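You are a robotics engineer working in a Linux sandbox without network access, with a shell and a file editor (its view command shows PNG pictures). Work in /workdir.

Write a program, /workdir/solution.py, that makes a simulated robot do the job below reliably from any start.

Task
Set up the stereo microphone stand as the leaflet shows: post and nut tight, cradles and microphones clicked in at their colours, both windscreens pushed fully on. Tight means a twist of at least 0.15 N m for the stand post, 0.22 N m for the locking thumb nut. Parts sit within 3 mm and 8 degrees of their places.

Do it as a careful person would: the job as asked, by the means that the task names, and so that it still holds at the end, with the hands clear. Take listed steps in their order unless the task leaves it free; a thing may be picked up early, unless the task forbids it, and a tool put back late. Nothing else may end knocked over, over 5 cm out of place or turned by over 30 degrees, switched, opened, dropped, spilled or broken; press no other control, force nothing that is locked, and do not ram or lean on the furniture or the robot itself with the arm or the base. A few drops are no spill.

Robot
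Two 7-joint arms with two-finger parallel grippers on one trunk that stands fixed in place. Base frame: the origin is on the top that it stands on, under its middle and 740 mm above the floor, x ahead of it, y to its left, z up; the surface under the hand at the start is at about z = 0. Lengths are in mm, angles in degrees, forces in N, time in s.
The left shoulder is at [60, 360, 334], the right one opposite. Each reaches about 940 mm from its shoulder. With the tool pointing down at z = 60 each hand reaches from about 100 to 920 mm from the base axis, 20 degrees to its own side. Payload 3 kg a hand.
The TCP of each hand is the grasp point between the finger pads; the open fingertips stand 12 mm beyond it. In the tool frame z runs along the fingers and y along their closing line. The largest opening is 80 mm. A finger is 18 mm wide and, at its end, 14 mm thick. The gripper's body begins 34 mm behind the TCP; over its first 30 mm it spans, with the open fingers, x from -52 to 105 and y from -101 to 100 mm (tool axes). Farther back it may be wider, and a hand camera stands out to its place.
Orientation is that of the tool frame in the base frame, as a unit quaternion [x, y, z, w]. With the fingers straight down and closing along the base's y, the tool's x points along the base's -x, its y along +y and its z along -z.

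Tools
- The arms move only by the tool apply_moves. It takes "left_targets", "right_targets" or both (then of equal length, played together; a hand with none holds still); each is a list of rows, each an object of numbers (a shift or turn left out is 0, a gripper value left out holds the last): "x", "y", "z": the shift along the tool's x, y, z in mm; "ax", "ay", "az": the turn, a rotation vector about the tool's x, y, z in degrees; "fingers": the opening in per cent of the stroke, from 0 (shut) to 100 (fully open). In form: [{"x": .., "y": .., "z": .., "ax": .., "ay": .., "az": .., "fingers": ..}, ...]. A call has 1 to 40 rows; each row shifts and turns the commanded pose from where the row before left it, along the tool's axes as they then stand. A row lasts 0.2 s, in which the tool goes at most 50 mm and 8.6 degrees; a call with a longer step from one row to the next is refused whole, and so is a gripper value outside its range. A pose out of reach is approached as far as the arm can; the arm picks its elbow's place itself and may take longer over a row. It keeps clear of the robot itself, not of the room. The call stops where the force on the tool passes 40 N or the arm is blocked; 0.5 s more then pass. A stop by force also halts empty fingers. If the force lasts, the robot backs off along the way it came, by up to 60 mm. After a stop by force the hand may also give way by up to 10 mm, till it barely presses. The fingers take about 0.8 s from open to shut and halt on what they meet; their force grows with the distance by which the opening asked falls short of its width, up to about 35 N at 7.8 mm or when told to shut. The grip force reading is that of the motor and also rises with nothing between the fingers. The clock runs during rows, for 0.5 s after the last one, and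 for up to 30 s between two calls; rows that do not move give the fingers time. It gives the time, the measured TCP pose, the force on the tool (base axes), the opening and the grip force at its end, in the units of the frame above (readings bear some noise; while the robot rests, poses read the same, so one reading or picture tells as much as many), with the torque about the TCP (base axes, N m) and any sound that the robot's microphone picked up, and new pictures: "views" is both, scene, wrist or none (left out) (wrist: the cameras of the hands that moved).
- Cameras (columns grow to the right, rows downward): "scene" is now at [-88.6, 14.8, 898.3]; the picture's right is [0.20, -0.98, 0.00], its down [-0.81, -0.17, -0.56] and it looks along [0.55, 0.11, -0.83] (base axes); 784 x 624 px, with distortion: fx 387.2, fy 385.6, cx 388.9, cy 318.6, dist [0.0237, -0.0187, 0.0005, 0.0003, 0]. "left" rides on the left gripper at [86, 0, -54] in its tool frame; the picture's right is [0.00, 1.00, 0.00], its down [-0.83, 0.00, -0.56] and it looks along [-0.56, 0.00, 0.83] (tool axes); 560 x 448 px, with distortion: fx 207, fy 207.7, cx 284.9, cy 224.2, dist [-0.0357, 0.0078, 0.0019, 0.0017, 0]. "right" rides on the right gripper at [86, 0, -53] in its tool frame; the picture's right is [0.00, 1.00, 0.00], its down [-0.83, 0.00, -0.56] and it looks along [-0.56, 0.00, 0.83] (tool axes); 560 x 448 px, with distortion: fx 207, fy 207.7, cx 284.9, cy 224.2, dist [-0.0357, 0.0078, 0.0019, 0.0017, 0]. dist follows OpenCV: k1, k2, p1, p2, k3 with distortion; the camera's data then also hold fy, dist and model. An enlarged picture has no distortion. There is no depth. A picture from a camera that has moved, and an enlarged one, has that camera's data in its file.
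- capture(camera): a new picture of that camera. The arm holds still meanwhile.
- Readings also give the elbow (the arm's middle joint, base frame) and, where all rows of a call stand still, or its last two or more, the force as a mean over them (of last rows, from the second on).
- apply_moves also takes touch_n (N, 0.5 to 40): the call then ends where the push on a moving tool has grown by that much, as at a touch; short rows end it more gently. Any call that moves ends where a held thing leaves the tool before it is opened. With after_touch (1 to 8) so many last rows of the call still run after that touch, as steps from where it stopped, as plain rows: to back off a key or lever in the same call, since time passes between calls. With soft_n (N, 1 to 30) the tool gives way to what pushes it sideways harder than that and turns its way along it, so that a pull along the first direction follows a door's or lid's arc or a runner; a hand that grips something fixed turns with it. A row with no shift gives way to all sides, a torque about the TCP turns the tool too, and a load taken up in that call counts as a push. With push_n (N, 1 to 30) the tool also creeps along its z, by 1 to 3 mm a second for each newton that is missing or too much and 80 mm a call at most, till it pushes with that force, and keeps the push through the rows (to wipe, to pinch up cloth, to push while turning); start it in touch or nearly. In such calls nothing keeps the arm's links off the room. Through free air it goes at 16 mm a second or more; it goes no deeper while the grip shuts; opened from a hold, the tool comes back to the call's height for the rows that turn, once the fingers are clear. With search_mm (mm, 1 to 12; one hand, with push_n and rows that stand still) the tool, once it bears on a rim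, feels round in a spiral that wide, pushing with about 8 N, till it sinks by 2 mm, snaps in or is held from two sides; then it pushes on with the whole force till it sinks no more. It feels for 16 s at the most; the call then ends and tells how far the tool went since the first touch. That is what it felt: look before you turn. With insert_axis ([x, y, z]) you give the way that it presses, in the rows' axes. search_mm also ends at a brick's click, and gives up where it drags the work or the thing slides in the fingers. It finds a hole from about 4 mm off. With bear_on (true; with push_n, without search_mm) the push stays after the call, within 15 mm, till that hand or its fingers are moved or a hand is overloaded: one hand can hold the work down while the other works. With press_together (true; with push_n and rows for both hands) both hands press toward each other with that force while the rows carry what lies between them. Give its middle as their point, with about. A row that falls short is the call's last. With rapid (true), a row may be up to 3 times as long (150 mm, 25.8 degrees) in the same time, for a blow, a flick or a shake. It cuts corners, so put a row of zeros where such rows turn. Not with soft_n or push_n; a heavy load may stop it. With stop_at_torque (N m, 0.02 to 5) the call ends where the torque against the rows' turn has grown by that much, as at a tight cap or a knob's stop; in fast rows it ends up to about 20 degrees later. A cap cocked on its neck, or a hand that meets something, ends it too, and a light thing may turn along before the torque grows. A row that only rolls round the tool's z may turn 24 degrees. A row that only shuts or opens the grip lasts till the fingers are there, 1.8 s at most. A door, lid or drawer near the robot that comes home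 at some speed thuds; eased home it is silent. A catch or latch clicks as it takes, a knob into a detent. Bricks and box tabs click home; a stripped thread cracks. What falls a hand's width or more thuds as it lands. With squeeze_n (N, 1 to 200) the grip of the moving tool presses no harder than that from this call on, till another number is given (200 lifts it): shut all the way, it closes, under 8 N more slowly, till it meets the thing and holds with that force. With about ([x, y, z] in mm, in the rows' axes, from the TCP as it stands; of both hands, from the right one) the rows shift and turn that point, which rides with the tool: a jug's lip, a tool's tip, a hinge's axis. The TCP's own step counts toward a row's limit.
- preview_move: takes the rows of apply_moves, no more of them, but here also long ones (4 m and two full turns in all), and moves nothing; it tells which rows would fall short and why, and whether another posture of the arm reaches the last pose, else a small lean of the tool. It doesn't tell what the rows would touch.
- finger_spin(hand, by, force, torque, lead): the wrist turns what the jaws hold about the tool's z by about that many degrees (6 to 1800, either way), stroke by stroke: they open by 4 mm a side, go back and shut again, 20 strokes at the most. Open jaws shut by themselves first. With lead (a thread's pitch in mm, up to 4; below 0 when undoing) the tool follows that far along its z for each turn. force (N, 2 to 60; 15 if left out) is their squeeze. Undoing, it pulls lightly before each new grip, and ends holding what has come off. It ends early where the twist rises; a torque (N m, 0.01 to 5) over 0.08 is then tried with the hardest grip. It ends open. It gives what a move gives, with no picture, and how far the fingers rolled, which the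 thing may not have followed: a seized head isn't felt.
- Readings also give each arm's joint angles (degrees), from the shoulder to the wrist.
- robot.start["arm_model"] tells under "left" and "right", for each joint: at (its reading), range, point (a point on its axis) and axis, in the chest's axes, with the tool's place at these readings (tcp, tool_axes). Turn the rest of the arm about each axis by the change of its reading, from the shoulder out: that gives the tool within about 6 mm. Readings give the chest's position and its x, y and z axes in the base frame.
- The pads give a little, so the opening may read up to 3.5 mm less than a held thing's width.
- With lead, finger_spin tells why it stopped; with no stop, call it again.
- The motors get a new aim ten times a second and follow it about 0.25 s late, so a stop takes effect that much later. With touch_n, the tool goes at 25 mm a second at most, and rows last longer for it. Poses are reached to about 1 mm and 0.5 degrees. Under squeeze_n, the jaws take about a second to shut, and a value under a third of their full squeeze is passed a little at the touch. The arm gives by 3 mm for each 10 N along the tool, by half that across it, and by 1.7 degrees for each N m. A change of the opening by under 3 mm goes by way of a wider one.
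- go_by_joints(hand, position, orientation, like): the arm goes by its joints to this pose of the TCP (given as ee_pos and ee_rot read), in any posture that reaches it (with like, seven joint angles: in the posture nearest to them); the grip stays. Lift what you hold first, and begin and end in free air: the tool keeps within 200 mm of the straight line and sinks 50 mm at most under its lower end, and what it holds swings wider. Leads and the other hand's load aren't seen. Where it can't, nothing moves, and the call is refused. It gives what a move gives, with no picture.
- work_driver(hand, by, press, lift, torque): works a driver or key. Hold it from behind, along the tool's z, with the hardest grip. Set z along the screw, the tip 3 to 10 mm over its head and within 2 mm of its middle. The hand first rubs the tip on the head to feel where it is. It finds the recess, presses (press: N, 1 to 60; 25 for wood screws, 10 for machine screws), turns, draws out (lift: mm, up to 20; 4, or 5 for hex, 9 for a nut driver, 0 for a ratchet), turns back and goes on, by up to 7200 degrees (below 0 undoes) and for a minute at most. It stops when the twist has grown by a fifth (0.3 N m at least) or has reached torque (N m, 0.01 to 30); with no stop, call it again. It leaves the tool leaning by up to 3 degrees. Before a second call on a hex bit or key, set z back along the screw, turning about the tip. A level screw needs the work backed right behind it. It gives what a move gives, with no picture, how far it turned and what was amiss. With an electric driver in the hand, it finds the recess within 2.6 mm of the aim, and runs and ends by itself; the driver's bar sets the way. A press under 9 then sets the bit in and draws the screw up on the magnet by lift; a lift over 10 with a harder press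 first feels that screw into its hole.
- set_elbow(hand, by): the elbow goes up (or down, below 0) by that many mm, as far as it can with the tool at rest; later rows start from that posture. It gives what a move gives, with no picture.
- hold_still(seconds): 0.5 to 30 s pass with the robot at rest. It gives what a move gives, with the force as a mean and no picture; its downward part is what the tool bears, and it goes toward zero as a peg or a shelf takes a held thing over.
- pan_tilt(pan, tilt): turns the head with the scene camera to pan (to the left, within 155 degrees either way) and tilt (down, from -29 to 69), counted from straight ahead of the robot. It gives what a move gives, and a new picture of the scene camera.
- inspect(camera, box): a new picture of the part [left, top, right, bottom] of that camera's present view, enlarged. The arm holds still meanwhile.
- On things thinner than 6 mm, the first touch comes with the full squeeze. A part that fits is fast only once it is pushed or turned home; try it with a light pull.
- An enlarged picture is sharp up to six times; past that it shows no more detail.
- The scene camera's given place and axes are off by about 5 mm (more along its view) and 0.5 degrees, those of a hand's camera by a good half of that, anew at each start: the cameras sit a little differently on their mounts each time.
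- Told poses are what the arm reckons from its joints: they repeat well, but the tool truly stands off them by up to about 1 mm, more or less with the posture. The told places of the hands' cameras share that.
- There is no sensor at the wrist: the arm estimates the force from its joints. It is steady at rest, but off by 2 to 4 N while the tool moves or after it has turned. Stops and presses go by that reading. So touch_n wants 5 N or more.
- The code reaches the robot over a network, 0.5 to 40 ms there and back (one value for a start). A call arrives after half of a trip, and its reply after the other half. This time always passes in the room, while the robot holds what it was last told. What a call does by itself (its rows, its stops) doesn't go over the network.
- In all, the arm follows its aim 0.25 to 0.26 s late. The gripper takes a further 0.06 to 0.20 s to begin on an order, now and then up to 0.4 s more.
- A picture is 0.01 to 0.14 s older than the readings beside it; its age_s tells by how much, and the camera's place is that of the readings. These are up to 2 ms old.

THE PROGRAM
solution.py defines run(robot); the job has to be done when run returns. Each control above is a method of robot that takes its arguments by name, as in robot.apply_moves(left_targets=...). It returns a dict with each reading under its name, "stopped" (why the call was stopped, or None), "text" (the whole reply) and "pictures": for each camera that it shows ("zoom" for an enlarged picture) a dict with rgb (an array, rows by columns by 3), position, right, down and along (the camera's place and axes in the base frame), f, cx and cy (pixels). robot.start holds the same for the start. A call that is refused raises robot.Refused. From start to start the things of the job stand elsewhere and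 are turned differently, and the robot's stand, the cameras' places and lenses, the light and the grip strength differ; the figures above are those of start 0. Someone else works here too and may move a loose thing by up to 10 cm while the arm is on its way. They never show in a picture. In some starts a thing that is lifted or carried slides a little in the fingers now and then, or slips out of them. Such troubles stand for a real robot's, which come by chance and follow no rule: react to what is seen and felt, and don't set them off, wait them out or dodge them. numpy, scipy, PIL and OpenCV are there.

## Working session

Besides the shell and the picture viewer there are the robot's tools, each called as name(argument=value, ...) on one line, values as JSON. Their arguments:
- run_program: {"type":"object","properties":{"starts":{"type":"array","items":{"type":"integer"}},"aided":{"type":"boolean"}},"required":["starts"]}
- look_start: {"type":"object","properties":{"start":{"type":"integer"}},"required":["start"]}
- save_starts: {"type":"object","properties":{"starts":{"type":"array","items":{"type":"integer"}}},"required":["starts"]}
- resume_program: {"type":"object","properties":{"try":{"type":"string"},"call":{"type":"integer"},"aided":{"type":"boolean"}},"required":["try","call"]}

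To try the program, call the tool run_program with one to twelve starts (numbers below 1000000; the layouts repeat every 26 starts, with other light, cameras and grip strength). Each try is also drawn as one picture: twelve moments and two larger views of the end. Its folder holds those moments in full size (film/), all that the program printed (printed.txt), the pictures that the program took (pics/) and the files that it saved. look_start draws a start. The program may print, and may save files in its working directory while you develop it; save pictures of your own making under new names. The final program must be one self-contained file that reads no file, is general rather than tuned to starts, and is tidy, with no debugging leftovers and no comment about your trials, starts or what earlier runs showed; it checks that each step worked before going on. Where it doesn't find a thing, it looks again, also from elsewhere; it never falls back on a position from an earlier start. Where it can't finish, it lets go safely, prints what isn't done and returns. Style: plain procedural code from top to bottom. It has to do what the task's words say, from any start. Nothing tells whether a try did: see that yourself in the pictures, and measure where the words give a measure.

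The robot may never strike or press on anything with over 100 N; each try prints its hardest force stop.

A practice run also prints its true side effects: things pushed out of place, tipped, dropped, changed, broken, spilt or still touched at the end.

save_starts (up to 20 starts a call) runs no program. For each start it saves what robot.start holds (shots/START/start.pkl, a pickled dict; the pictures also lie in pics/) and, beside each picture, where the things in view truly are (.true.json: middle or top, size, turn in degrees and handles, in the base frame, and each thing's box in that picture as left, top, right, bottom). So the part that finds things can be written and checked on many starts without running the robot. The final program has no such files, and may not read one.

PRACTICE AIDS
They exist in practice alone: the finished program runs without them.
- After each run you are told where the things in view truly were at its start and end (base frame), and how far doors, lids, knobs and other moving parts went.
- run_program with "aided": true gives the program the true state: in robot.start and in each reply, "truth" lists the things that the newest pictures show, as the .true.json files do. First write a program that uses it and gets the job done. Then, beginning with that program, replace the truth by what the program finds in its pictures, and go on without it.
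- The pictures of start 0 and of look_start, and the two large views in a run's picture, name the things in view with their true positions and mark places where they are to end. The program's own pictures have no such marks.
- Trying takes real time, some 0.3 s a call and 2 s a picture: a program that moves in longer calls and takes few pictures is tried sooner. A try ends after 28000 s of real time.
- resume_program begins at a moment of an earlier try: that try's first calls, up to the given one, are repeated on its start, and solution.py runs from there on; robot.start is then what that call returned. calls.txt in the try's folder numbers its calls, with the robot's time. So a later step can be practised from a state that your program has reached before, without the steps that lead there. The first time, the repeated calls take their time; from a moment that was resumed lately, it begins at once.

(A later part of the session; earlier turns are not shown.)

run_program(starts=[121,122,123,124,125,126,127,128,129,130,131,145])

```text
start 121: the program ran to its end; ended at 984 s after 542 calls; force stops 0; side effects: none; picture: runs/036_start121/film.png
truly, at the start (base frame, mm): microphone stand foot middle [521.0, -3.0, 30.0], turned 155.0 degrees; damping ring middle [637.0, 169.0, 14.0], turned -83.0 degrees; stereo bar middle [404.0, 220.0, 31.0], turned 90.0 degrees; foam windscreen middle [423.0, -297.0, 32.0], turned 91.0 degrees; foam windscreen middle [423.0, -237.0, 32.0], turned 91.0 degrees; stand post middle [402.0, -170.0, 71.0], turned 90.0 degrees; locking thumb nut middle [583.0, 227.0, 17.0], turned 37.0 degrees; microphone cradle middle [499.0, 303.0, 28.0], turned -20.0 degrees; white banded microphone middle [549.0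, -192.0, 24.0], turned -13.0 degrees; microphone cradle middle [514.0, 203.0, 28.0], turned 86.0 degrees; red banded microphone middle [643.0, -289.0, 19.0], turned 176.0 degrees; bar rest middle [404.0, 220.0, 15.0], turned 90.0 degrees; microphone project board middle [511.0, -9.0, 5.0], turned 90.0 degrees; microphone caddy middle [492.0, -229.0, 19.0], turned 90.0 degrees
truly, at the end (base frame, mm): microphone stand foot middle [521.0, -4.0, 30.0], turned 154.0 degrees; damping ring middle [522.0, -3.0, 134.0], turned -72.0 degrees; stereo bar middle [522.0, -4.0, 148.0], turned -20.0 degrees; foam windscreen middle [572.0, -82.0, 179.0], turned -21.0 degrees; foam windscreen middle [431.0, -31.0, 179.0], turned -20.0 degrees; stand post middle [521.0, -4.0, 96.0], turned 103.0 degrees; locking thumb nut middle [521.0, -4.0, 154.0], turned -24.0 degrees; microphone cradle middle [451.0, 21.0, 166.0], turned -20.0 degrees; white banded microphone middle [450.0, 20.0, 180.0], turned -21.0 degrees; microphone cradle middle [592.0, -29.0, 166.0], turned -20.0 degrees; red banded microphone middle [591.0, -31.0, 180.0], turned -21.0 degrees; green patch plug middle [371.0, -471.0, 7.0], turned 71.0 degrees; green patch plug middle [371.0, -519.0, 7.0], turned -71.0 degrees; green synthesiser lead middle [262.0, -495.0, 3.0]; microphone caddy middle [492.0, -229.0, 19.0], turned 90.0 degrees; bar rest middle [404.0, 220.0, 15.0], turned 90.0 degrees
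The post is on.
The ring is on.
The bar is on.
The nut is on.
The red cradle is on.
The white cradle is on.
The red microphone is on.
The white microphone is on.
The first windscreen is on.
The second windscreen is on.
The stand is set up.

start 122: the program ran to its end; ended at 1151 s after 663 calls; force stops 0; side effects: none; picture: runs/036_start122/film.png
truly, at the start (base frame, mm): microphone stand foot middle [411.0, -20.0, 30.0], turned -53.0 degrees; damping ring middle [426.0, 334.0, 14.0], turned 38.0 degrees; stereo bar middle [348.0, 200.0, 31.0], turned 90.0 degrees; foam windscreen middle [364.0, -317.0, 32.0], turned 90.0 degrees; foam windscreen middle [364.0, -257.0, 32.0], turned 90.0 degrees; stand post middle [343.0, -190.0, 71.0], turned 90.0 degrees; locking thumb nut middle [552.0, 201.0, 17.0], turned -32.0 degrees; microphone cradle middle [410.0, 229.0, 28.0], turned 84.0 degrees; white banded microphone middle [433.0, -264.0, 24.0], turned 6.0 degrees; microphone cradle middle [415.0, 122.0, 28.0], turned -101.0 degrees; red banded microphone middle [496.0, -414.0, 19.0], turned -155.0 degrees; microphone caddy middle [433.0, -250.0, 19.0], turned 90.0 degrees; green patch plug middle [321.0, -471.0, 7.0], turned 71.0 degrees; microphone project board middle [453.0, -30.0, 5.0], turned 90.0 degrees; green patch plug middle [321.0, -519.0, 7.0], turned -71.0 degrees
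truly, at the end (base frame, mm): microphone stand foot middle [411.0, -20.0, 30.0], turned -53.0 degrees; damping ring middle [410.0, -20.0, 134.0], turned -54.0 degrees; stereo bar middle [411.0, -21.0, 148.0], turned -31.0 degrees; foam windscreen middle [446.0, -108.0, 179.0], turned -31.0 degrees; foam windscreen middle [318.0, -30.0, 179.0], turned -31.0 degrees; stand post middle [411.0, -20.0, 96.0], turned 109.0 degrees; locking thumb nut middle [411.0, -20.0, 154.0], turned -87.0 degrees; microphone cradle middle [347.0, 18.0, 166.0], turned -31.0 degrees; white banded microphone middle [346.0, 17.0, 180.0], turned -31.0 degrees; microphone cradle middle [475.0, -60.0, 166.0], turned -31.0 degrees; red banded microphone middle [474.0, -62.0, 180.0], turned -31.0 degrees; green patch plug middle [321.0, -471.0, 7.0], turned 71.0 degrees; green patch plug middle [321.0, -519.0, 7.0], turned -71.0 degrees; microphone caddy middle [433.0, -250.0, 19.0], turned 90.0 degrees; bar rest middle [348.0, 200.0, 15.0], turned 90.0 degrees; green synthesiser lead middle [212.0, -495.0, 3.0]
The post is on.
The ring is on.
The bar is on.
The nut is on.
The red cradle is on.
The white cradle is on.
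The red microphone is on.
The white microphone is on.
The first windscreen is on.
The second windscreen is on.
The stand is set up.

start 123: the program ran to its end; ended at 1127 s after 625 calls; force stops 0; side effects: none; picture: runs/036_start123/film.png
truly, at the start (base frame, mm): microphone stand foot middle [542.0, 17.0, 30.0], turned 144.0 degrees; damping ring middle [600.0, 352.0, 14.0], turned 115.0 degrees; stereo bar middle [448.0, 250.0, 31.0], turned 90.0 degrees; foam windscreen middle [464.0, -267.0, 32.0], turned 90.0 degrees; foam windscreen middle [464.0, -207.0, 32.0], turned 90.0 degrees; stand post middle [443.0, -140.0, 71.0], turned 90.0 degrees; locking thumb nut middle [691.0, 142.0, 17.0], turned 93.0 degrees; microphone cradle middle [546.0, 256.0, 28.0], turned 126.0 degrees; white banded microphone middle [586.0, -166.0, 24.0], turned 168.0 degrees; microphone cradle middle [548.0, 154.0, 28.0], turned 61.0 degrees; red banded microphone middle [590.0, -264.0, 31.0], turned 90.0 degrees; bar rest middle [448.0, 250.0, 15.0], turned 90.0 degrees; microphone caddy middle [533.0, -200.0, 19.0], turned 90.0 degrees; green patch plug middle [421.0, -421.0, 7.0], turned 71.0 degrees; microphone project board middle [553.0, 20.0, 5.0], turned 90.0 degrees; green patch plug middle [421.0, -469.0, 7.0], turned -71.0 degrees
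truly, at the end (base frame, mm): microphone stand foot middle [543.0, 17.0, 30.0], turned 144.0 degrees; damping ring middle [543.0, 17.0, 134.0], turned 65.0 degrees; stereo bar middle [543.0, 16.0, 148.0], turned -22.0 degrees; foam windscreen middle [591.0, -65.0, 179.0], turned -22.0 degrees; foam windscreen middle [453.0, -7.0, 179.0], turned -23.0 degrees; stand post middle [543.0, 17.0, 96.0], turned 104.0 degrees; locking thumb nut middle [543.0, 17.0, 154.0], turned 45.0 degrees; microphone cradle middle [474.0, 45.0, 166.0], turned -22.0 degrees; white banded microphone middle [473.0, 43.0, 180.0], turned -23.0 degrees; microphone cradle middle [613.0, -13.0, 166.0], turned -23.0 degrees; red banded microphone middle [612.0, -15.0, 180.0], turned -22.0 degrees; green patch plug middle [421.0, -421.0, 7.0], turned 71.0 degrees; green patch plug middle [421.0, -469.0, 7.0], turned -71.0 degrees; green synthesiser lead middle [312.0, -445.0, 3.0]; bar rest middle [448.0, 250.0, 15.0], turned 90.0 degrees; microphone caddy middle [533.0, -199.0, 19.0], turned 90.0 degrees
The post is on.
The ring is on.
The bar is on.
Setback: the nut has moved.
The nut is on.
The red cradle is on.
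The white cradle is on.
The red microphone is on.
The white microphone is on.
The first windscreen is on.
The second windscreen is on.
The stand is set up.

start 124: the program ran to its end; ended at 1275 s after 755 calls; force stops 0; side effects: none; picture: runs/036_start124/film.png
truly, at the start (base frame, mm): microphone stand foot middle [437.0, 78.0, 30.0], turned -11.0 degrees; damping ring middle [632.0, 116.0, 14.0], turned 113.0 degrees; stereo bar middle [398.0, 300.0, 31.0], turned 90.0 degrees; foam windscreen middle [414.0, -217.0, 32.0], turned 90.0 degrees; foam windscreen middle [414.0, -157.0, 32.0], turned 90.0 degrees; stand post middle [393.0, -90.0, 71.0], turned 90.0 degrees; locking thumb nut middle [601.0, 217.0, 17.0], turned 178.0 degrees; microphone cradle middle [549.0, 395.0, 28.0], turned -34.0 degrees; white banded microphone middle [585.0, -117.0, 24.0], turned -159.0 degrees; microphone cradle middle [467.0, 281.0, 28.0], turned -156.0 degrees; red banded microphone middle [565.0, -270.0, 19.0], turned 103.0 degrees; microphone caddy middle [483.0, -150.0, 19.0], turned 90.0 degrees; bar rest middle [398.0, 300.0, 15.0], turned 90.0 degrees; microphone project board middle [503.0, 70.0, 5.0], turned 90.0 degrees; microphone stand leaflet middle [212.0, 84.0, 133.0], turned 90.0 degrees; green patch plug middle [371.0, -371.0, 7.0], turned 71.0 degrees
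truly, at the end (base frame, mm): microphone stand foot middle [437.0, 79.0, 30.0], turned -11.0 degrees; damping ring middle [436.0, 79.0, 134.0], turned 108.0 degrees; stereo bar middle [437.0, 79.0, 148.0], turned -34.0 degrees; foam windscreen middle [469.0, -9.0, 179.0], turned -34.0 degrees; foam windscreen middle [344.0, 74.0, 179.0], turned -34.0 degrees; stand post middle [437.0, 79.0, 96.0], turned 90.0 degrees; locking thumb nut middle [437.0, 79.0, 154.0], turned 134.0 degrees; microphone cradle middle [375.0, 121.0, 166.0], turned -34.0 degrees; white banded microphone middle [374.0, 119.0, 180.0], turned -34.0 degrees; microphone cradle middle [500.0, 38.0, 166.0], turned -34.0 degrees; red banded microphone middle [499.0, 36.0, 180.0], turned -34.0 degrees; green patch plug middle [371.0, -419.0, 7.0], turned -71.0 degrees; green patch plug middle [371.0, -371.0, 7.0], turned 71.0 degrees; bar rest middle [398.0, 300.0, 15.0], turned 90.0 degrees; green synthesiser lead middle [262.0, -395.0, 3.0]; microphone caddy middle [483.0, -150.0, 19.0], turned 90.0 degrees
The post is on.
The ring is on.
The bar is on.
The nut is on.
The red cradle is on.
The white cradle is on.
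The red microphone is on.
The white microphone is on.
The first windscreen is on.
The second windscreen is on.
The stand is set up.

start 125: the program ran to its end; ended at 1112 s after 636 calls; force stops 0; side effects: none; picture: runs/036_start125/film.png
truly, at the start (base frame, mm): microphone stand foot middle [593.0, 67.0, 30.0], turned 84.0 degrees; damping ring middle [604.0, 343.0, 14.0], turned 67.0 degrees; stereo bar middle [398.0, 300.0, 31.0], turned 90.0 degrees; foam windscreen middle [414.0, -217.0, 32.0], turned 90.0 degrees; foam windscreen middle [414.0, -157.0, 32.0], turned 90.0 degrees; stand post middle [393.0, -90.0, 71.0], turned 90.0 degrees; locking thumb nut middle [620.0, 257.0, 17.0], turned 9.0 degrees; microphone cradle middle [507.0, 321.0, 28.0], turned 109.0 degrees; white banded microphone middle [606.0, -144.0, 24.0], turned 32.0 degrees; microphone cradle middle [507.0, 260.0, 28.0], turned -22.0 degrees; red banded microphone middle [564.0, -298.0, 21.0], turned 179.0 degrees; microphone caddy middle [483.0, -150.0, 19.0], turned 90.0 degrees; green patch plug middle [371.0, -371.0, 7.0], turned 71.0 degrees; bar rest middle [398.0, 300.0, 15.0], turned 90.0 degrees; green patch plug middle [371.0, -419.0, 7.0], turned -71.0 degrees; microphone project board middle [503.0, 70.0, 5.0], turned 90.0 degrees
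truly, at the end (base frame, mm): microphone stand foot middle [593.0, 67.0, 30.0], turned 84.0 degrees; damping ring middle [593.0, 67.0, 134.0], turned 39.0 degrees; stereo bar middle [594.0, 67.0, 148.0], turned -15.0 degrees; foam windscreen middle [652.0, -7.0, 179.0], turned -15.0 degrees; foam windscreen middle [507.0, 33.0, 179.0], turned -15.0 degrees; stand post middle [593.0, 67.0, 96.0], turned 91.0 degrees; locking thumb nut middle [593.0, 67.0, 154.0], turned -29.0 degrees; microphone cradle middle [522.0, 87.0, 166.0], turned -15.0 degrees; white banded microphone middle [521.0, 85.0, 180.0], turned -15.0 degrees; microphone cradle middle [667.0, 47.0, 166.0], turned -15.0 degrees; red banded microphone middle [666.0, 45.0, 180.0], turned -15.0 degrees; green patch plug middle [371.0, -419.0, 7.0], turned -71.0 degrees; green patch plug middle [371.0, -371.0, 7.0], turned 71.0 degrees; bar rest middle [398.0, 300.0, 15.0], turned 90.0 degrees; green synthesiser lead middle [262.0, -395.0, 3.0]; microphone caddy middle [483.0, -150.0, 19.0], turned 90.0 degrees
The post is on.
The ring is on.
The bar is on.
The nut is on.
The red cradle is on.
The white cradle is on.
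The red microphone is on.
The white microphone is on.
The first windscreen is on.
The second windscreen is on.
The stand is set up.

start 126: the program ran to its end; ended at 1394 s after 854 calls; force stops 0; side effects: none; picture: runs/036_start126/film.png
truly, at the start (base frame, mm): microphone stand foot middle [529.0, 92.0, 30.0], turned 167.0 degrees; damping ring middle [661.0, 95.0, 14.0], turned 165.0 degrees; stereo bar middle [398.0, 300.0, 31.0], turned 90.0 degrees; foam windscreen middle [414.0, -217.0, 32.0], turned 90.0 degrees; foam windscreen middle [414.0, -157.0, 32.0], turned 90.0 degrees; stand post middle [393.0, -90.0, 71.0], turned 90.0 degrees; locking thumb nut middle [649.0, 262.0, 17.0], turned 28.0 degrees; microphone cradle middle [471.0, 310.0, 28.0], turned 178.0 degrees; white banded microphone middle [540.0, -154.0, 31.0], turned 90.0 degrees; microphone cradle middle [519.0, 279.0, 28.0], turned 152.0 degrees; red banded microphone middle [570.0, -298.0, 19.0], turned -100.0 degrees; microphone caddy middle [483.0, -150.0, 19.0], turned 90.0 degrees; microphone project board middle [503.0, 70.0, 5.0], turned 90.0 degrees; bar rest middle [398.0, 300.0, 15.0], turned 90.0 degrees; green patch plug middle [371.0, -371.0, 7.0], turned 71.0 degrees
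truly, at the end (base frame, mm): microphone stand foot middle [530.0, 91.0, 30.0], turned 166.0 degrees; damping ring middle [530.0, 91.0, 134.0], turned 167.0 degrees; stereo bar middle [530.0, 91.0, 148.0], turned -28.0 degrees; foam windscreen middle [570.0, 6.0, 179.0], turned -28.0 degrees; foam windscreen middle [438.0, 76.0, 179.0], turned -28.0 degrees; stand post middle [530.0, 91.0, 96.0], turned 82.0 degrees; locking thumb nut middle [530.0, 91.0, 154.0], turned -9.0 degrees; microphone cradle middle [464.0, 126.0, 166.0], turned -28.0 degrees; white banded microphone middle [463.0, 124.0, 180.0], turned -28.0 degrees; microphone cradle middle [596.0, 56.0, 166.0], turned -28.0 degrees; red banded microphone middle [595.0, 54.0, 180.0], turned -28.0 degrees; green patch plug middle [371.0, -419.0, 7.0], turned -71.0 degrees; green patch plug middle [371.0, -371.0, 7.0], turned 71.0 degrees; bar rest middle [398.0, 300.0, 15.0], turned 90.0 degrees; green synthesiser lead middle [262.0, -395.0, 3.0]; microphone caddy middle [483.0, -151.0, 19.0], turned 90.0 degrees
The post is on.
The ring is on.
The bar is on.
The nut is on.
The red cradle is on.
The white cradle is on.
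Setback: the red microphone slipped out of the fingers.
Setback: the right arm was stopped in row 1 (right hand): the held thing left the tool; the commanded pose is now the measured one.
The white microphone is on.
The red microphone is on.
The first windscreen is on.
The second windscreen is on.
The stand is set up.

start 127: the program ran to its end; ended at 1184 s after 684 calls; force stops 0; side effects: none; picture: runs/036_start127/film.png
truly, at the start (base frame, mm): microphone stand foot middle [613.0, 91.0, 30.0], turned 72.0 degrees; damping ring middle [637.0, 383.0, 14.0], turned -45.0 degrees; stereo bar middle [448.0, 300.0, 31.0], turned 90.0 degrees; foam windscreen middle [464.0, -217.0, 32.0], turned 90.0 degrees; foam windscreen middle [464.0, -157.0, 32.0], turned 90.0 degrees; stand post middle [443.0, -90.0, 71.0], turned 90.0 degrees; locking thumb nut middle [700.0, 252.0, 17.0], turned -24.0 degrees; microphone cradle middle [538.0, 345.0, 28.0], turned 90.0 degrees; white banded microphone middle [594.0, -108.0, 24.0], turned -113.0 degrees; microphone cradle middle [566.0, 280.0, 28.0], turned -97.0 degrees; red banded microphone middle [578.0, -291.0, 19.0], turned 72.0 degrees; microphone caddy middle [533.0, -150.0, 19.0], turned 90.0 degrees; bar rest middle [448.0, 300.0, 15.0], turned 90.0 degrees; microphone project board middle [553.0, 70.0, 5.0], turned 90.0 degrees; green patch plug middle [421.0, -371.0, 7.0], turned 71.0 degrees; green patch plug middle [421.0, -419.0, 7.0], turned -71.0 degrees
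truly, at the end (base frame, mm): microphone stand foot middle [614.0, 91.0, 30.0], turned 72.0 degrees; damping ring middle [614.0, 92.0, 134.0], turned -75.0 degrees; stereo bar middle [614.0, 91.0, 148.0], turned -15.0 degrees; foam windscreen middle [527.0, 56.0, 179.0], turned -15.0 degrees; foam windscreen middle [672.0, 17.0, 179.0], turned -15.0 degrees; stand post middle [614.0, 91.0, 96.0], turned 107.0 degrees; locking thumb nut middle [614.0, 91.0, 154.0], turned -51.0 degrees; microphone cradle middle [542.0, 110.0, 166.0], turned -15.0 degrees; white banded microphone middle [541.0, 108.0, 180.0], turned -15.0 degrees; microphone cradle middle [686.0, 71.0, 166.0], turned -15.0 degrees; red banded microphone middle [686.0, 69.0, 180.0], turned -15.0 degrees; green patch plug middle [421.0, -419.0, 7.0], turned -71.0 degrees; green patch plug middle [421.0, -371.0, 7.0], turned 71.0 degrees; bar rest middle [448.0, 300.0, 15.0], turned 90.0 degrees; green synthesiser lead middle [312.0, -395.0, 3.0]; microphone caddy middle [533.0, -150.0, 19.0], turned 90.0 degrees
The post is on.
The ring is on.
The bar is on.
The nut is on.
The red cradle is on.
The white cradle is on.
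The red microphone is on.
The white microphone is on.
The first windscreen is on.
The second windscreen is on.
The stand is set up.

start 128: the program ran to its end; ended at 1065 s after 578 calls; force stops 0; side effects: none; picture: runs/036_start128/film.png
truly, at the start (base frame, mm): microphone stand foot middle [522.0, -4.0, 30.0], turned 69.0 degrees; damping ring middle [657.0, -68.0, 14.0], turned 142.0 degrees; stereo bar middle [402.0, 215.0, 31.0], turned 90.0 degrees; foam windscreen middle [419.0, -301.0, 32.0], turned 90.0 degrees; foam windscreen middle [419.0, -241.0, 32.0], turned 90.0 degrees; stand post middle [398.0, -175.0, 71.0], turned 90.0 degrees; locking thumb nut middle [610.0, 278.0, 17.0], turned 145.0 degrees; microphone cradle middle [487.0, 316.0, 28.0], turned 56.0 degrees; white banded microphone middle [545.0, -238.0, 31.0], turned 90.0 degrees; microphone cradle middle [490.0, 162.0, 28.0], turned 65.0 degrees; red banded microphone middle [545.0, -298.0, 31.0], turned 90.0 degrees; microphone project board middle [507.0, -15.0, 5.0], turned 90.0 degrees; bar rest middle [402.0, 215.0, 15.0], turned 90.0 degrees; microphone caddy middle [488.0, -235.0, 19.0], turned 90.0 degrees; green patch plug middle [371.0, -471.0, 7.0], turned 71.0 degrees; green patch plug middle [371.0, -519.0, 7.0], turned -71.0 degrees
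truly, at the end (base frame, mm): microphone stand foot middle [523.0, -4.0, 30.0], turned 69.0 degrees; damping ring middle [523.0, -4.0, 134.0], turned 148.0 degrees; stereo bar middle [523.0, -4.0, 148.0], turned -23.0 degrees; foam windscreen middle [432.0, -26.0, 179.0], turned -23.0 degrees; foam windscreen middle [570.0, -84.0, 179.0], turned -23.0 degrees; stand post middle [523.0, -4.0, 96.0], turned 103.0 degrees; locking thumb nut middle [523.0, -4.0, 154.0], turned 103.0 degrees; microphone cradle middle [454.0, 26.0, 166.0], turned -23.0 degrees; white banded microphone middle [453.0, 24.0, 180.0], turned -23.0 degrees; microphone cradle middle [592.0, -33.0, 166.0], turned -23.0 degrees; red banded microphone middle [591.0, -35.0, 180.0], turned -23.0 degrees; green patch plug middle [371.0, -471.0, 7.0], turned 71.0 degrees; green patch plug middle [371.0, -519.0, 7.0], turned -71.0 degrees; microphone caddy middle [487.0, -235.0, 19.0], turned 90.0 degrees; green synthesiser lead middle [262.0, -495.0, 3.0]; bar rest middle [402.0, 215.0, 15.0], turned 90.0 degrees
The post is on.
The ring is on.
The bar is on.
The nut is on.
The red cradle is on.
The white cradle is on.
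The red microphone is on.
The white microphone is on.
The first windscreen is on.
The second windscreen is on.
The stand is set up.

start 129: the program ran to its end; ended at 1201 s after 695 calls; force stops 0; side effects: none; picture: runs/036_start129/film.png
truly, at the start (base frame, mm): microphone stand foot middle [646.0, -20.0, 30.0], turned -22.0 degrees; damping ring middle [491.0, -98.0, 14.0], turned -66.0 degrees; stereo bar middle [456.0, 212.0, 31.0], turned 90.0 degrees; foam windscreen middle [469.0, -305.0, 32.0], turned 90.0 degrees; foam windscreen middle [469.0, -245.0, 32.0], turned 90.0 degrees; stand post middle [449.0, -178.0, 71.0], turned 90.0 degrees; locking thumb nut middle [592.0, 189.0, 17.0], turned 163.0 degrees; microphone cradle middle [547.0, 257.0, 28.0], turned 90.0 degrees; white banded microphone middle [584.0, -208.0, 24.0], turned -94.0 degrees; microphone cradle middle [565.0, 117.0, 28.0], turned -164.0 degrees; red banded microphone middle [639.0, -279.0, 24.0], turned -85.0 degrees; bar rest middle [456.0, 212.0, 15.0], turned 90.0 degrees; microphone caddy middle [538.0, -238.0, 19.0], turned 90.0 degrees; microphone project board middle [560.0, -19.0, 5.0], turned 90.0 degrees; green patch plug middle [421.0, -471.0, 7.0], turned 71.0 degrees; green patch plug middle [421.0, -519.0, 7.0], turned -71.0 degrees
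truly, at the end (base frame, mm): microphone stand foot middle [645.0, -21.0, 30.0], turned -22.0 degrees; damping ring middle [645.0, -22.0, 134.0], turned -98.0 degrees; stereo bar middle [646.0, -21.0, 148.0], turned -2.0 degrees; foam windscreen middle [569.0, -74.0, 179.0], turned -2.0 degrees; foam windscreen middle [719.0, -80.0, 179.0], turned -2.0 degrees; stand post middle [645.0, -21.0, 96.0], turned 87.0 degrees; locking thumb nut middle [645.0, -21.0, 154.0], turned 92.0 degrees; microphone cradle middle [571.0, -18.0, 166.0], turned -2.0 degrees; white banded microphone middle [571.0, -20.0, 180.0], turned -2.0 degrees; microphone cradle middle [721.0, -24.0, 166.0], turned -3.0 degrees; red banded microphone middle [721.0, -26.0, 180.0], turned -2.0 degrees; green patch plug middle [421.0, -471.0, 7.0], turned 71.0 degrees; green patch plug middle [421.0, -519.0, 7.0], turned -71.0 degrees; green synthesiser lead middle [312.0, -495.0, 3.0]; microphone caddy middle [538.0, -240.0, 19.0], turned 90.0 degrees; bar rest middle [456.0, 212.0, 15.0], turned 90.0 degrees
The post is on.
The ring is on.
The bar is on.
Setback: the nut has moved.
The nut is on.
The red cradle is on.
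The white cradle is on.
The red microphone is on.
The white microphone is on.
The first windscreen is on.
The second windscreen is on.
Setback: the nut did not hold its twist.
The stand is set up.

start 130: the program ran to its end; ended at 1343 s after 803 calls; force stops 0; side effects: none; picture: runs/036_start130/film.png
truly, at the start (base frame, mm): microphone stand foot middle [527.0, 70.0, 30.0], turned -155.0 degrees; damping ring middle [387.0, -8.0, 14.0], turned -93.0 degrees; stereo bar middle [398.0, 300.0, 31.0], turned 90.0 degrees; foam windscreen middle [414.0, -217.0, 32.0], turned 90.0 degrees; foam windscreen middle [414.0, -157.0, 32.0], turned 90.0 degrees; stand post middle [393.0, -90.0, 71.0], turned 90.0 degrees; locking thumb nut middle [588.0, 387.0, 17.0], turned 102.0 degrees; microphone cradle middle [486.0, 442.0, 28.0], turned -60.0 degrees; white banded microphone middle [527.0, -137.0, 24.0], turned -145.0 degrees; microphone cradle middle [490.0, 374.0, 28.0], turned -38.0 degrees; red banded microphone middle [540.0, -214.0, 31.0], turned 90.0 degrees; bar rest middle [398.0, 300.0, 15.0], turned 90.0 degrees; microphone caddy middle [483.0, -150.0, 19.0], turned 90.0 degrees; microphone project board middle [503.0, 70.0, 5.0], turned 90.0 degrees; microphone stand leaflet middle [212.0, 103.0, 133.0], turned 92.0 degrees; green patch plug middle [371.0, -371.0, 7.0], turned 71.0 degrees
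truly, at the end (base frame, mm): microphone stand foot middle [526.0, 69.0, 30.0], turned -157.0 degrees; damping ring middle [526.0, 69.0, 134.0], turned 154.0 degrees; stereo bar middle [526.0, 69.0, 148.0], turned -26.0 degrees; foam windscreen middle [434.0, 51.0, 179.0], turned -25.0 degrees; foam windscreen middle [570.0, -14.0, 179.0], turned -25.0 degrees; stand post middle [526.0, 69.0, 96.0], turned 82.0 degrees; locking thumb nut middle [526.0, 69.0, 154.0], turned 54.0 degrees; microphone cradle middle [459.0, 101.0, 166.0], turned -26.0 degrees; white banded microphone middle [458.0, 100.0, 180.0], turned -26.0 degrees; microphone cradle middle [594.0, 37.0, 166.0], turned -25.0 degrees; red banded microphone middle [593.0, 35.0, 180.0], turned -25.0 degrees; green patch plug middle [371.0, -419.0, 7.0], turned -71.0 degrees; green patch plug middle [371.0, -371.0, 7.0], turned 71.0 degrees; bar rest middle [398.0, 300.0, 15.0], turned 90.0 degrees; green synthesiser lead middle [262.0, -395.0, 3.0]; microphone caddy middle [483.0, -150.0, 19.0], turned 90.0 degrees
The post is on.
The ring is on.
The bar is on.
The nut is on.
The red cradle is on.
The white cradle is on.
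The red microphone is on.
The white microphone is on.
The first windscreen is on.
The second windscreen is on.
The stand is set up.

start 131: the program ran to its end; ended at 1142 s after 655 calls; force stops 0; side effects: none; picture: runs/036_start131/film.png
truly, at the start (base frame, mm): microphone stand foot middle [484.0, 40.0, 30.0], turned 11.0 degrees; damping ring middle [577.0, 193.0, 14.0], turned -135.0 degrees; stereo bar middle [460.0, 286.0, 31.0], turned 90.0 degrees; foam windscreen middle [476.0, -231.0, 32.0], turned 90.0 degrees; foam windscreen middle [476.0, -171.0, 32.0], turned 90.0 degrees; stand post middle [455.0, -104.0, 71.0], turned 90.0 degrees; locking thumb nut middle [711.0, 201.0, 17.0], turned 5.0 degrees; microphone cradle middle [552.0, 262.0, 28.0], turned -67.0 degrees; white banded microphone middle [665.0, -151.0, 24.0], turned -19.0 degrees; microphone cradle middle [640.0, 245.0, 28.0], turned 125.0 degrees; red banded microphone middle [664.0, -295.0, 22.0], turned 9.0 degrees; microphone caddy middle [545.0, -164.0, 19.0], turned 90.0 degrees; green patch plug middle [421.0, -371.0, 7.0], turned 71.0 degrees; bar rest middle [460.0, 286.0, 15.0], turned 90.0 degrees; green patch plug middle [421.0, -419.0, 7.0], turned -71.0 degrees; microphone project board middle [565.0, 56.0, 5.0], turned 90.0 degrees
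truly, at the end (base frame, mm): microphone stand foot middle [484.0, 39.0, 30.0], turned 11.0 degrees; damping ring middle [484.0, 39.0, 134.0], turned -70.0 degrees; stereo bar middle [485.0, 39.0, 148.0], turned -25.0 degrees; foam windscreen middle [393.0, 20.0, 179.0], turned -25.0 degrees; foam windscreen middle [529.0, -43.0, 179.0], turned -25.0 degrees; stand post middle [484.0, 39.0, 96.0], turned 96.0 degrees; locking thumb nut middle [484.0, 39.0, 154.0], turned -43.0 degrees; microphone cradle middle [417.0, 71.0, 166.0], turned -25.0 degrees; white banded microphone middle [416.0, 69.0, 180.0], turned -25.0 degrees; microphone cradle middle [553.0, 7.0, 166.0], turned -25.0 degrees; red banded microphone middle [552.0, 5.0, 180.0], turned -25.0 degrees; green patch plug middle [421.0, -419.0, 7.0], turned -71.0 degrees; green patch plug middle [421.0, -371.0, 7.0], turned 71.0 degrees; bar rest middle [460.0, 286.0, 15.0], turned 90.0 degrees; green synthesiser lead middle [312.0, -395.0, 3.0]; microphone caddy middle [545.0, -164.0, 19.0], turned 90.0 degrees
The post is on.
The ring is on.
The bar is on.
The nut is on.
The red cradle is on.
The white cradle is on.
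The red microphone is on.
The white microphone is on.
The first windscreen is on.
The second windscreen is on.
The stand is set up.

start 145: the program ran to its end; ended at 1029 s after 567 calls; force stops 0; side effects: none; picture: runs/036_start145/film.png
truly, at the start (base frame, mm): microphone stand foot middle [434.0, 100.0, 30.0], turned 4.0 degrees; damping ring middle [640.0, 17.0, 14.0], turned -169.0 degrees; stereo bar middle [398.0, 300.0, 31.0], turned 90.0 degrees; foam windscreen middle [414.0, -217.0, 32.0], turned 90.0 degrees; foam windscreen middle [414.0, -157.0, 32.0], turned 90.0 degrees; stand post middle [393.0, -90.0, 71.0], turned 90.0 degrees; locking thumb nut middle [536.0, 289.0, 17.0], turned -77.0 degrees; microphone cradle middle [474.0, 412.0, 28.0], turned 131.0 degrees; white banded microphone middle [529.0, -118.0, 24.0], turned -96.0 degrees; microphone cradle middle [488.0, 275.0, 28.0], turned 90.0 degrees; red banded microphone middle [521.0, -265.0, 19.0], turned -84.0 degrees; microphone caddy middle [483.0, -150.0, 19.0], turned 90.0 degrees; bar rest middle [398.0, 300.0, 15.0], turned 90.0 degrees; microphone project board middle [503.0, 70.0, 5.0], turned 90.0 degrees; green patch plug middle [371.0, -371.0, 7.0], turned 71.0 degrees; green patch plug middle [371.0, -419.0, 7.0], turned -71.0 degrees
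truly, at the end (base frame, mm): microphone stand foot middle [435.0, 99.0, 30.0], turned 4.0 degrees; damping ring middle [435.0, 99.0, 134.0], turned -170.0 degrees; stereo bar middle [435.0, 99.0, 148.0], turned -32.0 degrees; foam windscreen middle [469.0, 12.0, 179.0], turned -32.0 degrees; foam windscreen middle [342.0, 90.0, 179.0], turned -31.0 degrees; stand post middle [435.0, 99.0, 96.0], turned 90.0 degrees; locking thumb nut middle [435.0, 99.0, 154.0], turned -133.0 degrees; microphone cradle middle [371.0, 138.0, 166.0], turned -31.0 degrees; white banded microphone middle [370.0, 137.0, 180.0], turned -31.0 degrees; microphone cradle middle [498.0, 59.0, 166.0], turned -32.0 degrees; red banded microphone middle [497.0, 58.0, 180.0], turned -32.0 degrees; green patch plug middle [371.0, -419.0, 7.0], turned -71.0 degrees; green patch plug middle [371.0, -371.0, 7.0], turned 71.0 degrees; bar rest middle [398.0, 300.0, 15.0], turned 90.0 degrees; green synthesiser lead middle [262.0, -395.0, 3.0]; microphone caddy middle [483.0, -150.0, 19.0], turned 90.0 degrees
The post is on.
The ring is on.
The bar is on.
The nut is on.
The red cradle is on.
The white cradle is on.
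The red microphone is on.
The white microphone is on.
The first windscreen is on.
The second windscreen is on.
The stand is set up.
```

```bash
cd /workdir && md5sum solution.py && wc -l solution.py && ls runs | tail -15 && ls runs/036_start129 && cat runs/036_start129/printed.txt | tail -40 && echo ------- && cat runs/036_start126/printed.txt | tail -40
```

```text
6dbdd3532ce00c11a8c7d80b5a5c590c  solution.py
1978 solution.py
033_start120
034_start119
035_start119
036_start121
036_start122
036_start123
036_start124
036_start125
036_start126
036_start127
036_start128
036_start129
036_start130
036_start131
036_start145
calls.txt
film
film.png
pics
printed.txt
solution.py
The post is on.
The ring is on.
The bar is on.
Setback: the nut has moved.
The nut is on.
The red cradle is on.
The white cradle is on.
The red microphone is on.
The white microphone is on.
The first windscreen is on.
The second windscreen is on.
Setback: the nut did not hold its twist.
The stand is set up.
-------
The post is on.
The ring is on.
The bar is on.
The nut is on.
The red cradle is on.
The white cradle is on.
Setback: the red microphone slipped out of the fingers.
Setback: the right arm was stopped in row 1 (right hand): the held thing left the tool; the commanded pose is now the measured one.
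The white microphone is on.
The red microphone is on.
The first windscreen is on.
The second windscreen is on.
The stand is set up.
```

View /workdir/runs/036_start129/film.png

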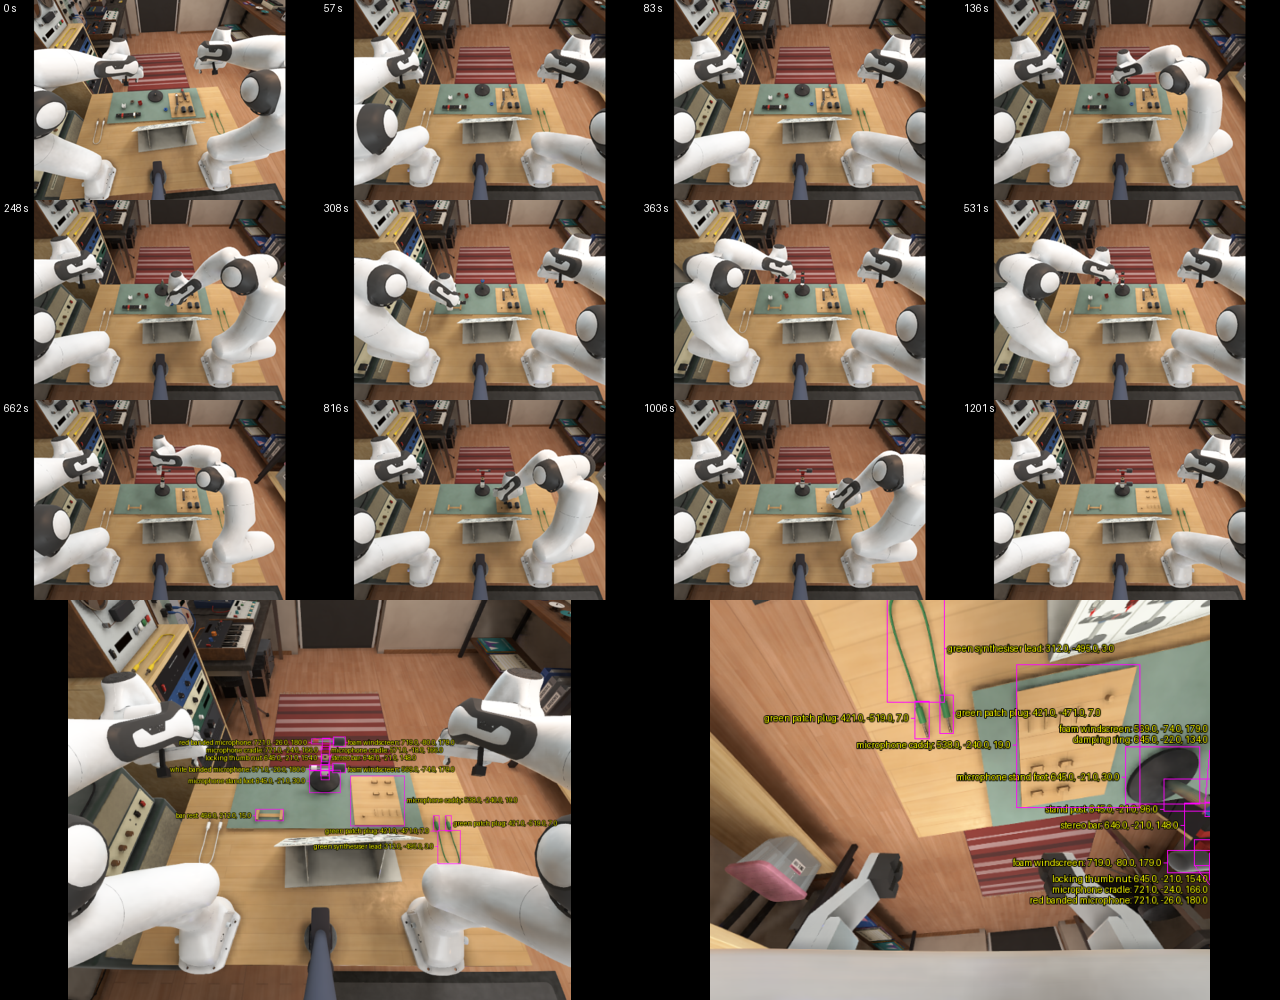

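View /workdir/runs/036_start126/film.png

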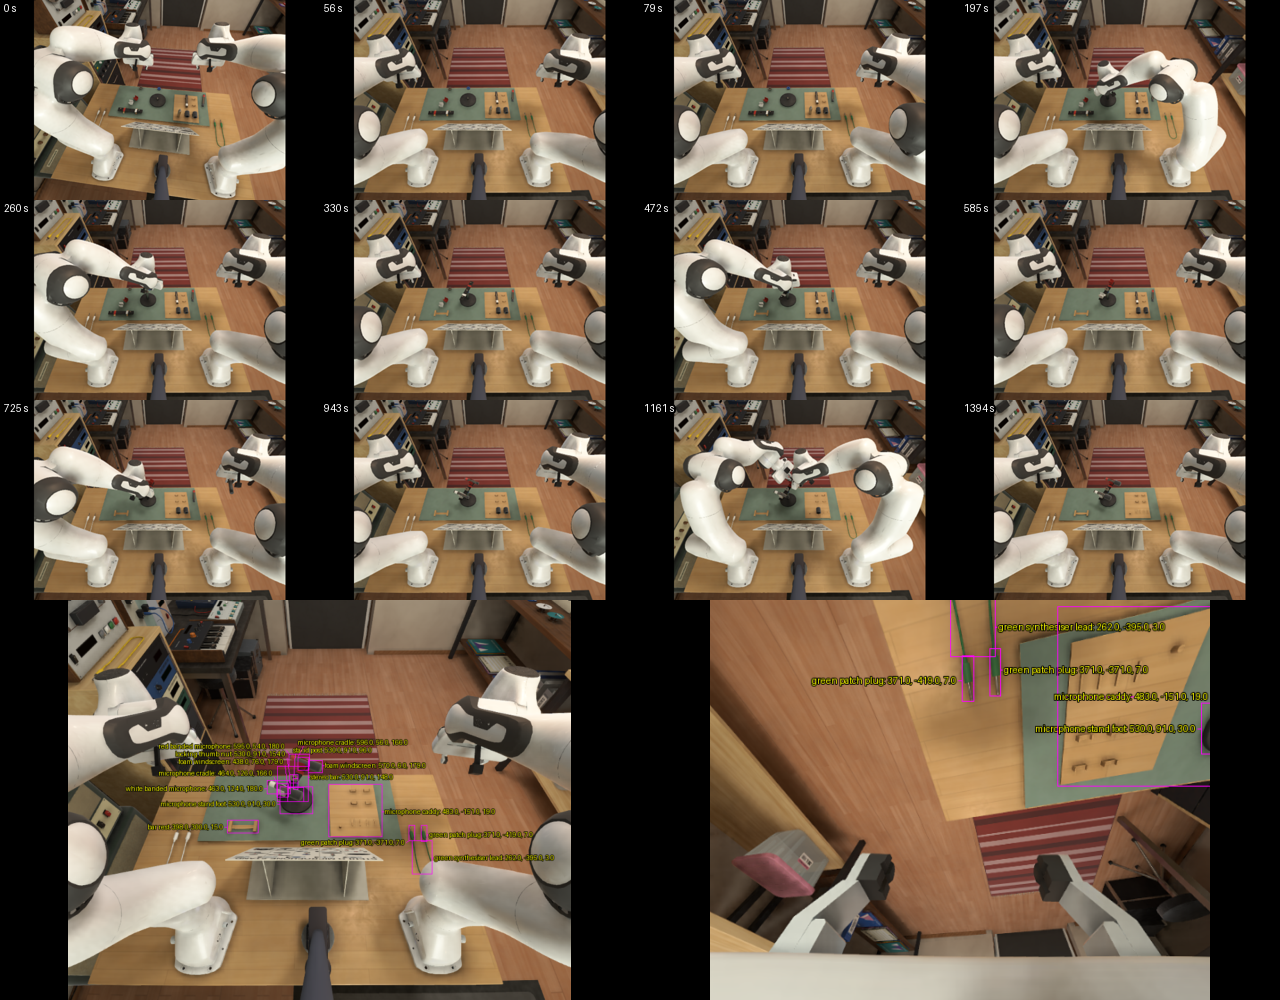

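```bash
cd /workdir && grep -n "finger_spin" runs/036_start129/calls.txt | cut -c1-600; echo; wc -l runs/036_start129/calls.txt; grep -n "left the tool" runs/036_start126/calls.txt | cut -c1-500
```

```text
66:66 197.2 s finger_spin
67:67 222.2 s finger_spin
68:68 234.2 s finger_spin
204:204 444.5 s finger_spin
205:205 502.8 s finger_spin
206:206 515.8 s finger_spin
672:672 1154.3 s finger_spin
690:690 1192.8 s finger_spin

695 runs/036_start129/calls.txt
```

```bash
cd /workdir && grep -n "did not hold its twist" solution.py; grep -n "^def " solution.py | head -150; sed -n 655,695p runs/036_start129/calls.txt; for s in 121 122 123 124 125 126 127 128 130 131 145; do echo $s; grep -B1 finger_spin runs/036_start$s/calls.txt | tail -2 | tr '\n' ' '; echo; done
```

```text
1894:        raise Setback('the nut did not hold its twist')
33:def frame(p=(0, 0, 0), R=None):
41:def turn(axis, degrees):
45:def twist(v):
50:def untwist(T):
54:def carry(T, P):
58:def raised(T, dz):
62:def unit(v):
67:def wrap(a, period=360.0):
71:def bearing(v):
75:def angle(a, b):
79:def swing(a, b):
84:def project(view, P, C=None):
99:def sight(view, pixels, z):
112:def new_shape(**facts):
117:def add_edge(shape, points, along):
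122:def add_line(shape, a, b, n):
127:def add_rectangle(shape, x, y, z, n):
133:def circle(r, z, n):
138:def circles(n, *profile):
142:def add_circles(shape, n, *profile):
147:def lattice(xs, ys, zs):
151:def spread(reach, step):
155:def add_solid(shape, corners):
164:def add_cylinder(shape, r, z0, z1, n):
169:def add_box(shape, xs, ys, zs, spacing):
178:def middle(shape, T):
182:def resting_tilts(shape):
187:def hidden(solids, P, eye, grow=-0.12):
200:def inside(view, pixels, margin=4):
205:def visible(view, shape, T, P, C):
217:def edges_seen(view, shape, T, C):
238:def grips(across, z, pitches, cost=0.0, spin=0):
243:def righting_grips(across, upper, waist, lower, spin=0):
250:def askew_grips(shape):
258:def add_telltale(shape, waist, *radii):
265:def foot_shape():
276:def post_shape():
290:def ring_shape():
300:def bar_shape():
315:def nut_shape():
327:def cradle_shape(colour):
346:def microphone_shape(colour):
358:def windscreen_shape():
370:def caddy_shape():
382:def rest_shape():
420:def fingers_shape(opening):
437:def finger_boxes(opening):
451:def shape_of(boxes):
458:def sample(image, pixels):
464:def smoothed(view, sigma):
472:def edge_field(view, sigma):
486:def pixels_per_mm(view, point):
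490:def edge_scores(view, shape, T, shifts, step, most=140):
508:def find_edges(view, shape, T, C, reach):
533:def adjust(scene, give, reaches):
567:def refit(views, shape, T, give, reaches, axes=None):
578:def board_tone(view, spots):
586:def colour_map(view, colour):
604:def colour_scores(view, shape, T, shifts):
617:def matches(view, shape, frames, shifts, step):
631:def yaw_step(shape):
635:def spun(shape, T, pivot, reach):
643:def share_in_view(view, shape, T):
647:def share_unscreened(view, shape, T):
653:def telltale_score(views, shape, T):
659:def polish(views, shape, T):
673:def find_near(view, shape, T, reach):
684:def find_anywhere(view, shape, up, spots):
705:def find_slab(view, colour, area, reach, half, yaws):
722:def call(job, control, **arguments):
734:def tool(job, hand):
739:def width(job, hand):
743:def force_on(job, hand):
747:def downward(point, yaw):
752:def yaw_of(T):
756:def from_shoulder(job, hand, point):
760:def heading(job, hand, point):
764:def wrist_angle(job, hand, T):
769:def way(A, B, pace, swivel=0.0):
779:def check_move(job, hand, reply):
788:def play(job, hand, frames, opening=None, rest=0, **options):
802:def glide(job, hand, T, pace=45.0, swivel=0.0, **options):
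811:def settle(job, hand, T):
823:def set_fingers(job, hand, opening):
829:def feel(job, hand, T):
835:def swing_arm(job, hand, T, like):
843:def swivel_to(job, hand, T):
853:def told_view(picture):
860:def screens(job, camera):
874:def zoom(job, camera, points, margin, colours=True):
893:def outline(job, name):
899:def seat_of(job, name):
904:def ground(job, P):
913:def obstacles(job, without=None):
920:def gap(boxes, T, cloud):
928:def strain(job, hand, T):
941:def forearm_gap(job, hand, T):
949:def turns_about(job, hand, T):
955:def holds(name, T, grip):
960:def easiest(job, hand, frames, openings, cloud):
981:def fitters(name):
986:def seating(job, hand, name, grip, across, cloud):
997:def ways_to_lay(shape, grip):
1008:def plan_grip(job, hand, name, place):
1028:def best_hand(job, name, place):
1035:def bulk(job, hand):
1045:def headroom(job, hand, frames, room=15):
1054:def travel(job, hand, T, opening=None, rest=0):
1072:def aside(job, hand):
1078:def park(job, hand):
1089:def overlook(job, hand, point):
1098:def nearest_hand(job, name):
1103:def taken(job, name, T):
1116:def searches(job, views, name, reach):
1135:def look_for(job, views, name, reach=8, enough=0.82):
1148:def head_views(job):
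1153:def hand_views(job):
1165:def move_stand(job, move):
1170:def unseat(job, name):
1176:def stand_score(job, view, move, shifts):
1185:def follow_stand(job):
1204:def find_fallen(job, views):
1217:def survey(job, wanted):
1241:def find_caddy(job):
1249:def find_bench(job):
1264:def calibrate(job, hand):
1301:def get_ready(job):
1330:def rested(job, name, T):
1339:def look_down_on(job, hand, name):
1357:def close_on(job, hand, T, across):
1373:def squared(shape, grip):
1380:def pick_up(job, hand, name):
1406:def find_close_up(views, shape, T, axes, reach, give):
1419:def look_in_hand(job, hand):
1433:def close_views(job, hand, points, T):
1443:def locate(job, views, name, about):
1454:def measure(job, hand, name, about, station):
1465:def line_up(job, hand, name):
1485:def feed(job, hand, T, start, end, lag=2.0):
1497:def slide_on(job, hand, name, stop, push):
1515:def let_go(job, hand):
1521:def leave(job, hand):
1527:def join_stand(job, hand, name):
1533:def take_hold(job, hand, name, T, across):
1543:def take_off(job, hand, name, T, across):
1553:def back_away(job, hand):
1557:def lean_on(job, hand, T, force):
1567:def free_spots(job, hand, radius):
1585:def resting_on(shape, R, spot):
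1590:def steadied(shape, R):
655 1127.0 s inspect
656 1132.2 s inspect
657 1132.2 s inspect
658 1132.3 s inspect
659 1133.8 s apply_moves
660 1137.0 s apply_moves
661 1137.0 s inspect
662 1138.5 s apply_moves
663 1138.5 s inspect
664 1139.6 s apply_moves
665 1142.0 s apply_moves
666 1142.9 s apply_moves
667 1143.8 s apply_moves
668 1144.8 s apply_moves
669 1145.7 s apply_moves
670 1146.6 s apply_moves
671 1148.0 s apply_moves
672 1154.3 s finger_spin
673 1155.7 s apply_moves
674 1158.4 s apply_moves
675 1159.9 s apply_moves
676 1161.9 s apply_moves
677 1161.9 s inspect
678 1167.3 s inspect
679 1167.3 s inspect
680 1167.4 s inspect
681 1169.0 s apply_moves
682 1172.1 s apply_moves
683 1172.1 s inspect
684 1173.7 s apply_moves
685 1173.7 s inspect
686 1174.6 s apply_moves
687 1177.0 s apply_moves
688 1177.9 s apply_moves
689 1179.4 s apply_moves
690 1192.8 s finger_spin
691 1194.2 s apply_moves
692 1197.0 s apply_moves
693 1198.2 s go_by_joints
694 1199.7 s apply_moves
695 1200.8 s apply_moves
121
537 964.3 s apply_moves 538 976.0 s finger_spin 
122
658 1130.6 s apply_moves 659 1143.7 s finger_spin 
123
620 1106.0 s apply_moves 621 1119.0 s finger_spin 
124
750 1256.7 s apply_moves 751 1268.7 s finger_spin 
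125
631 1093.4 s apply_moves 632 1105.2 s finger_spin 
126
849 1374.0 s apply_moves 850 1386.3 s finger_spin 
127
679 1166.4 s apply_moves 680 1178.2 s finger_spin 
128
573 1043.8 s apply_moves 574 1057.1 s finger_spin 
130
798 1324.7 s apply_moves 799 1337.0 s finger_spin 
131
650 1122.4 s apply_moves 651 1135.2 s finger_spin 
145
562 1010.6 s apply_moves 563 1022.3 s finger_spin 
```

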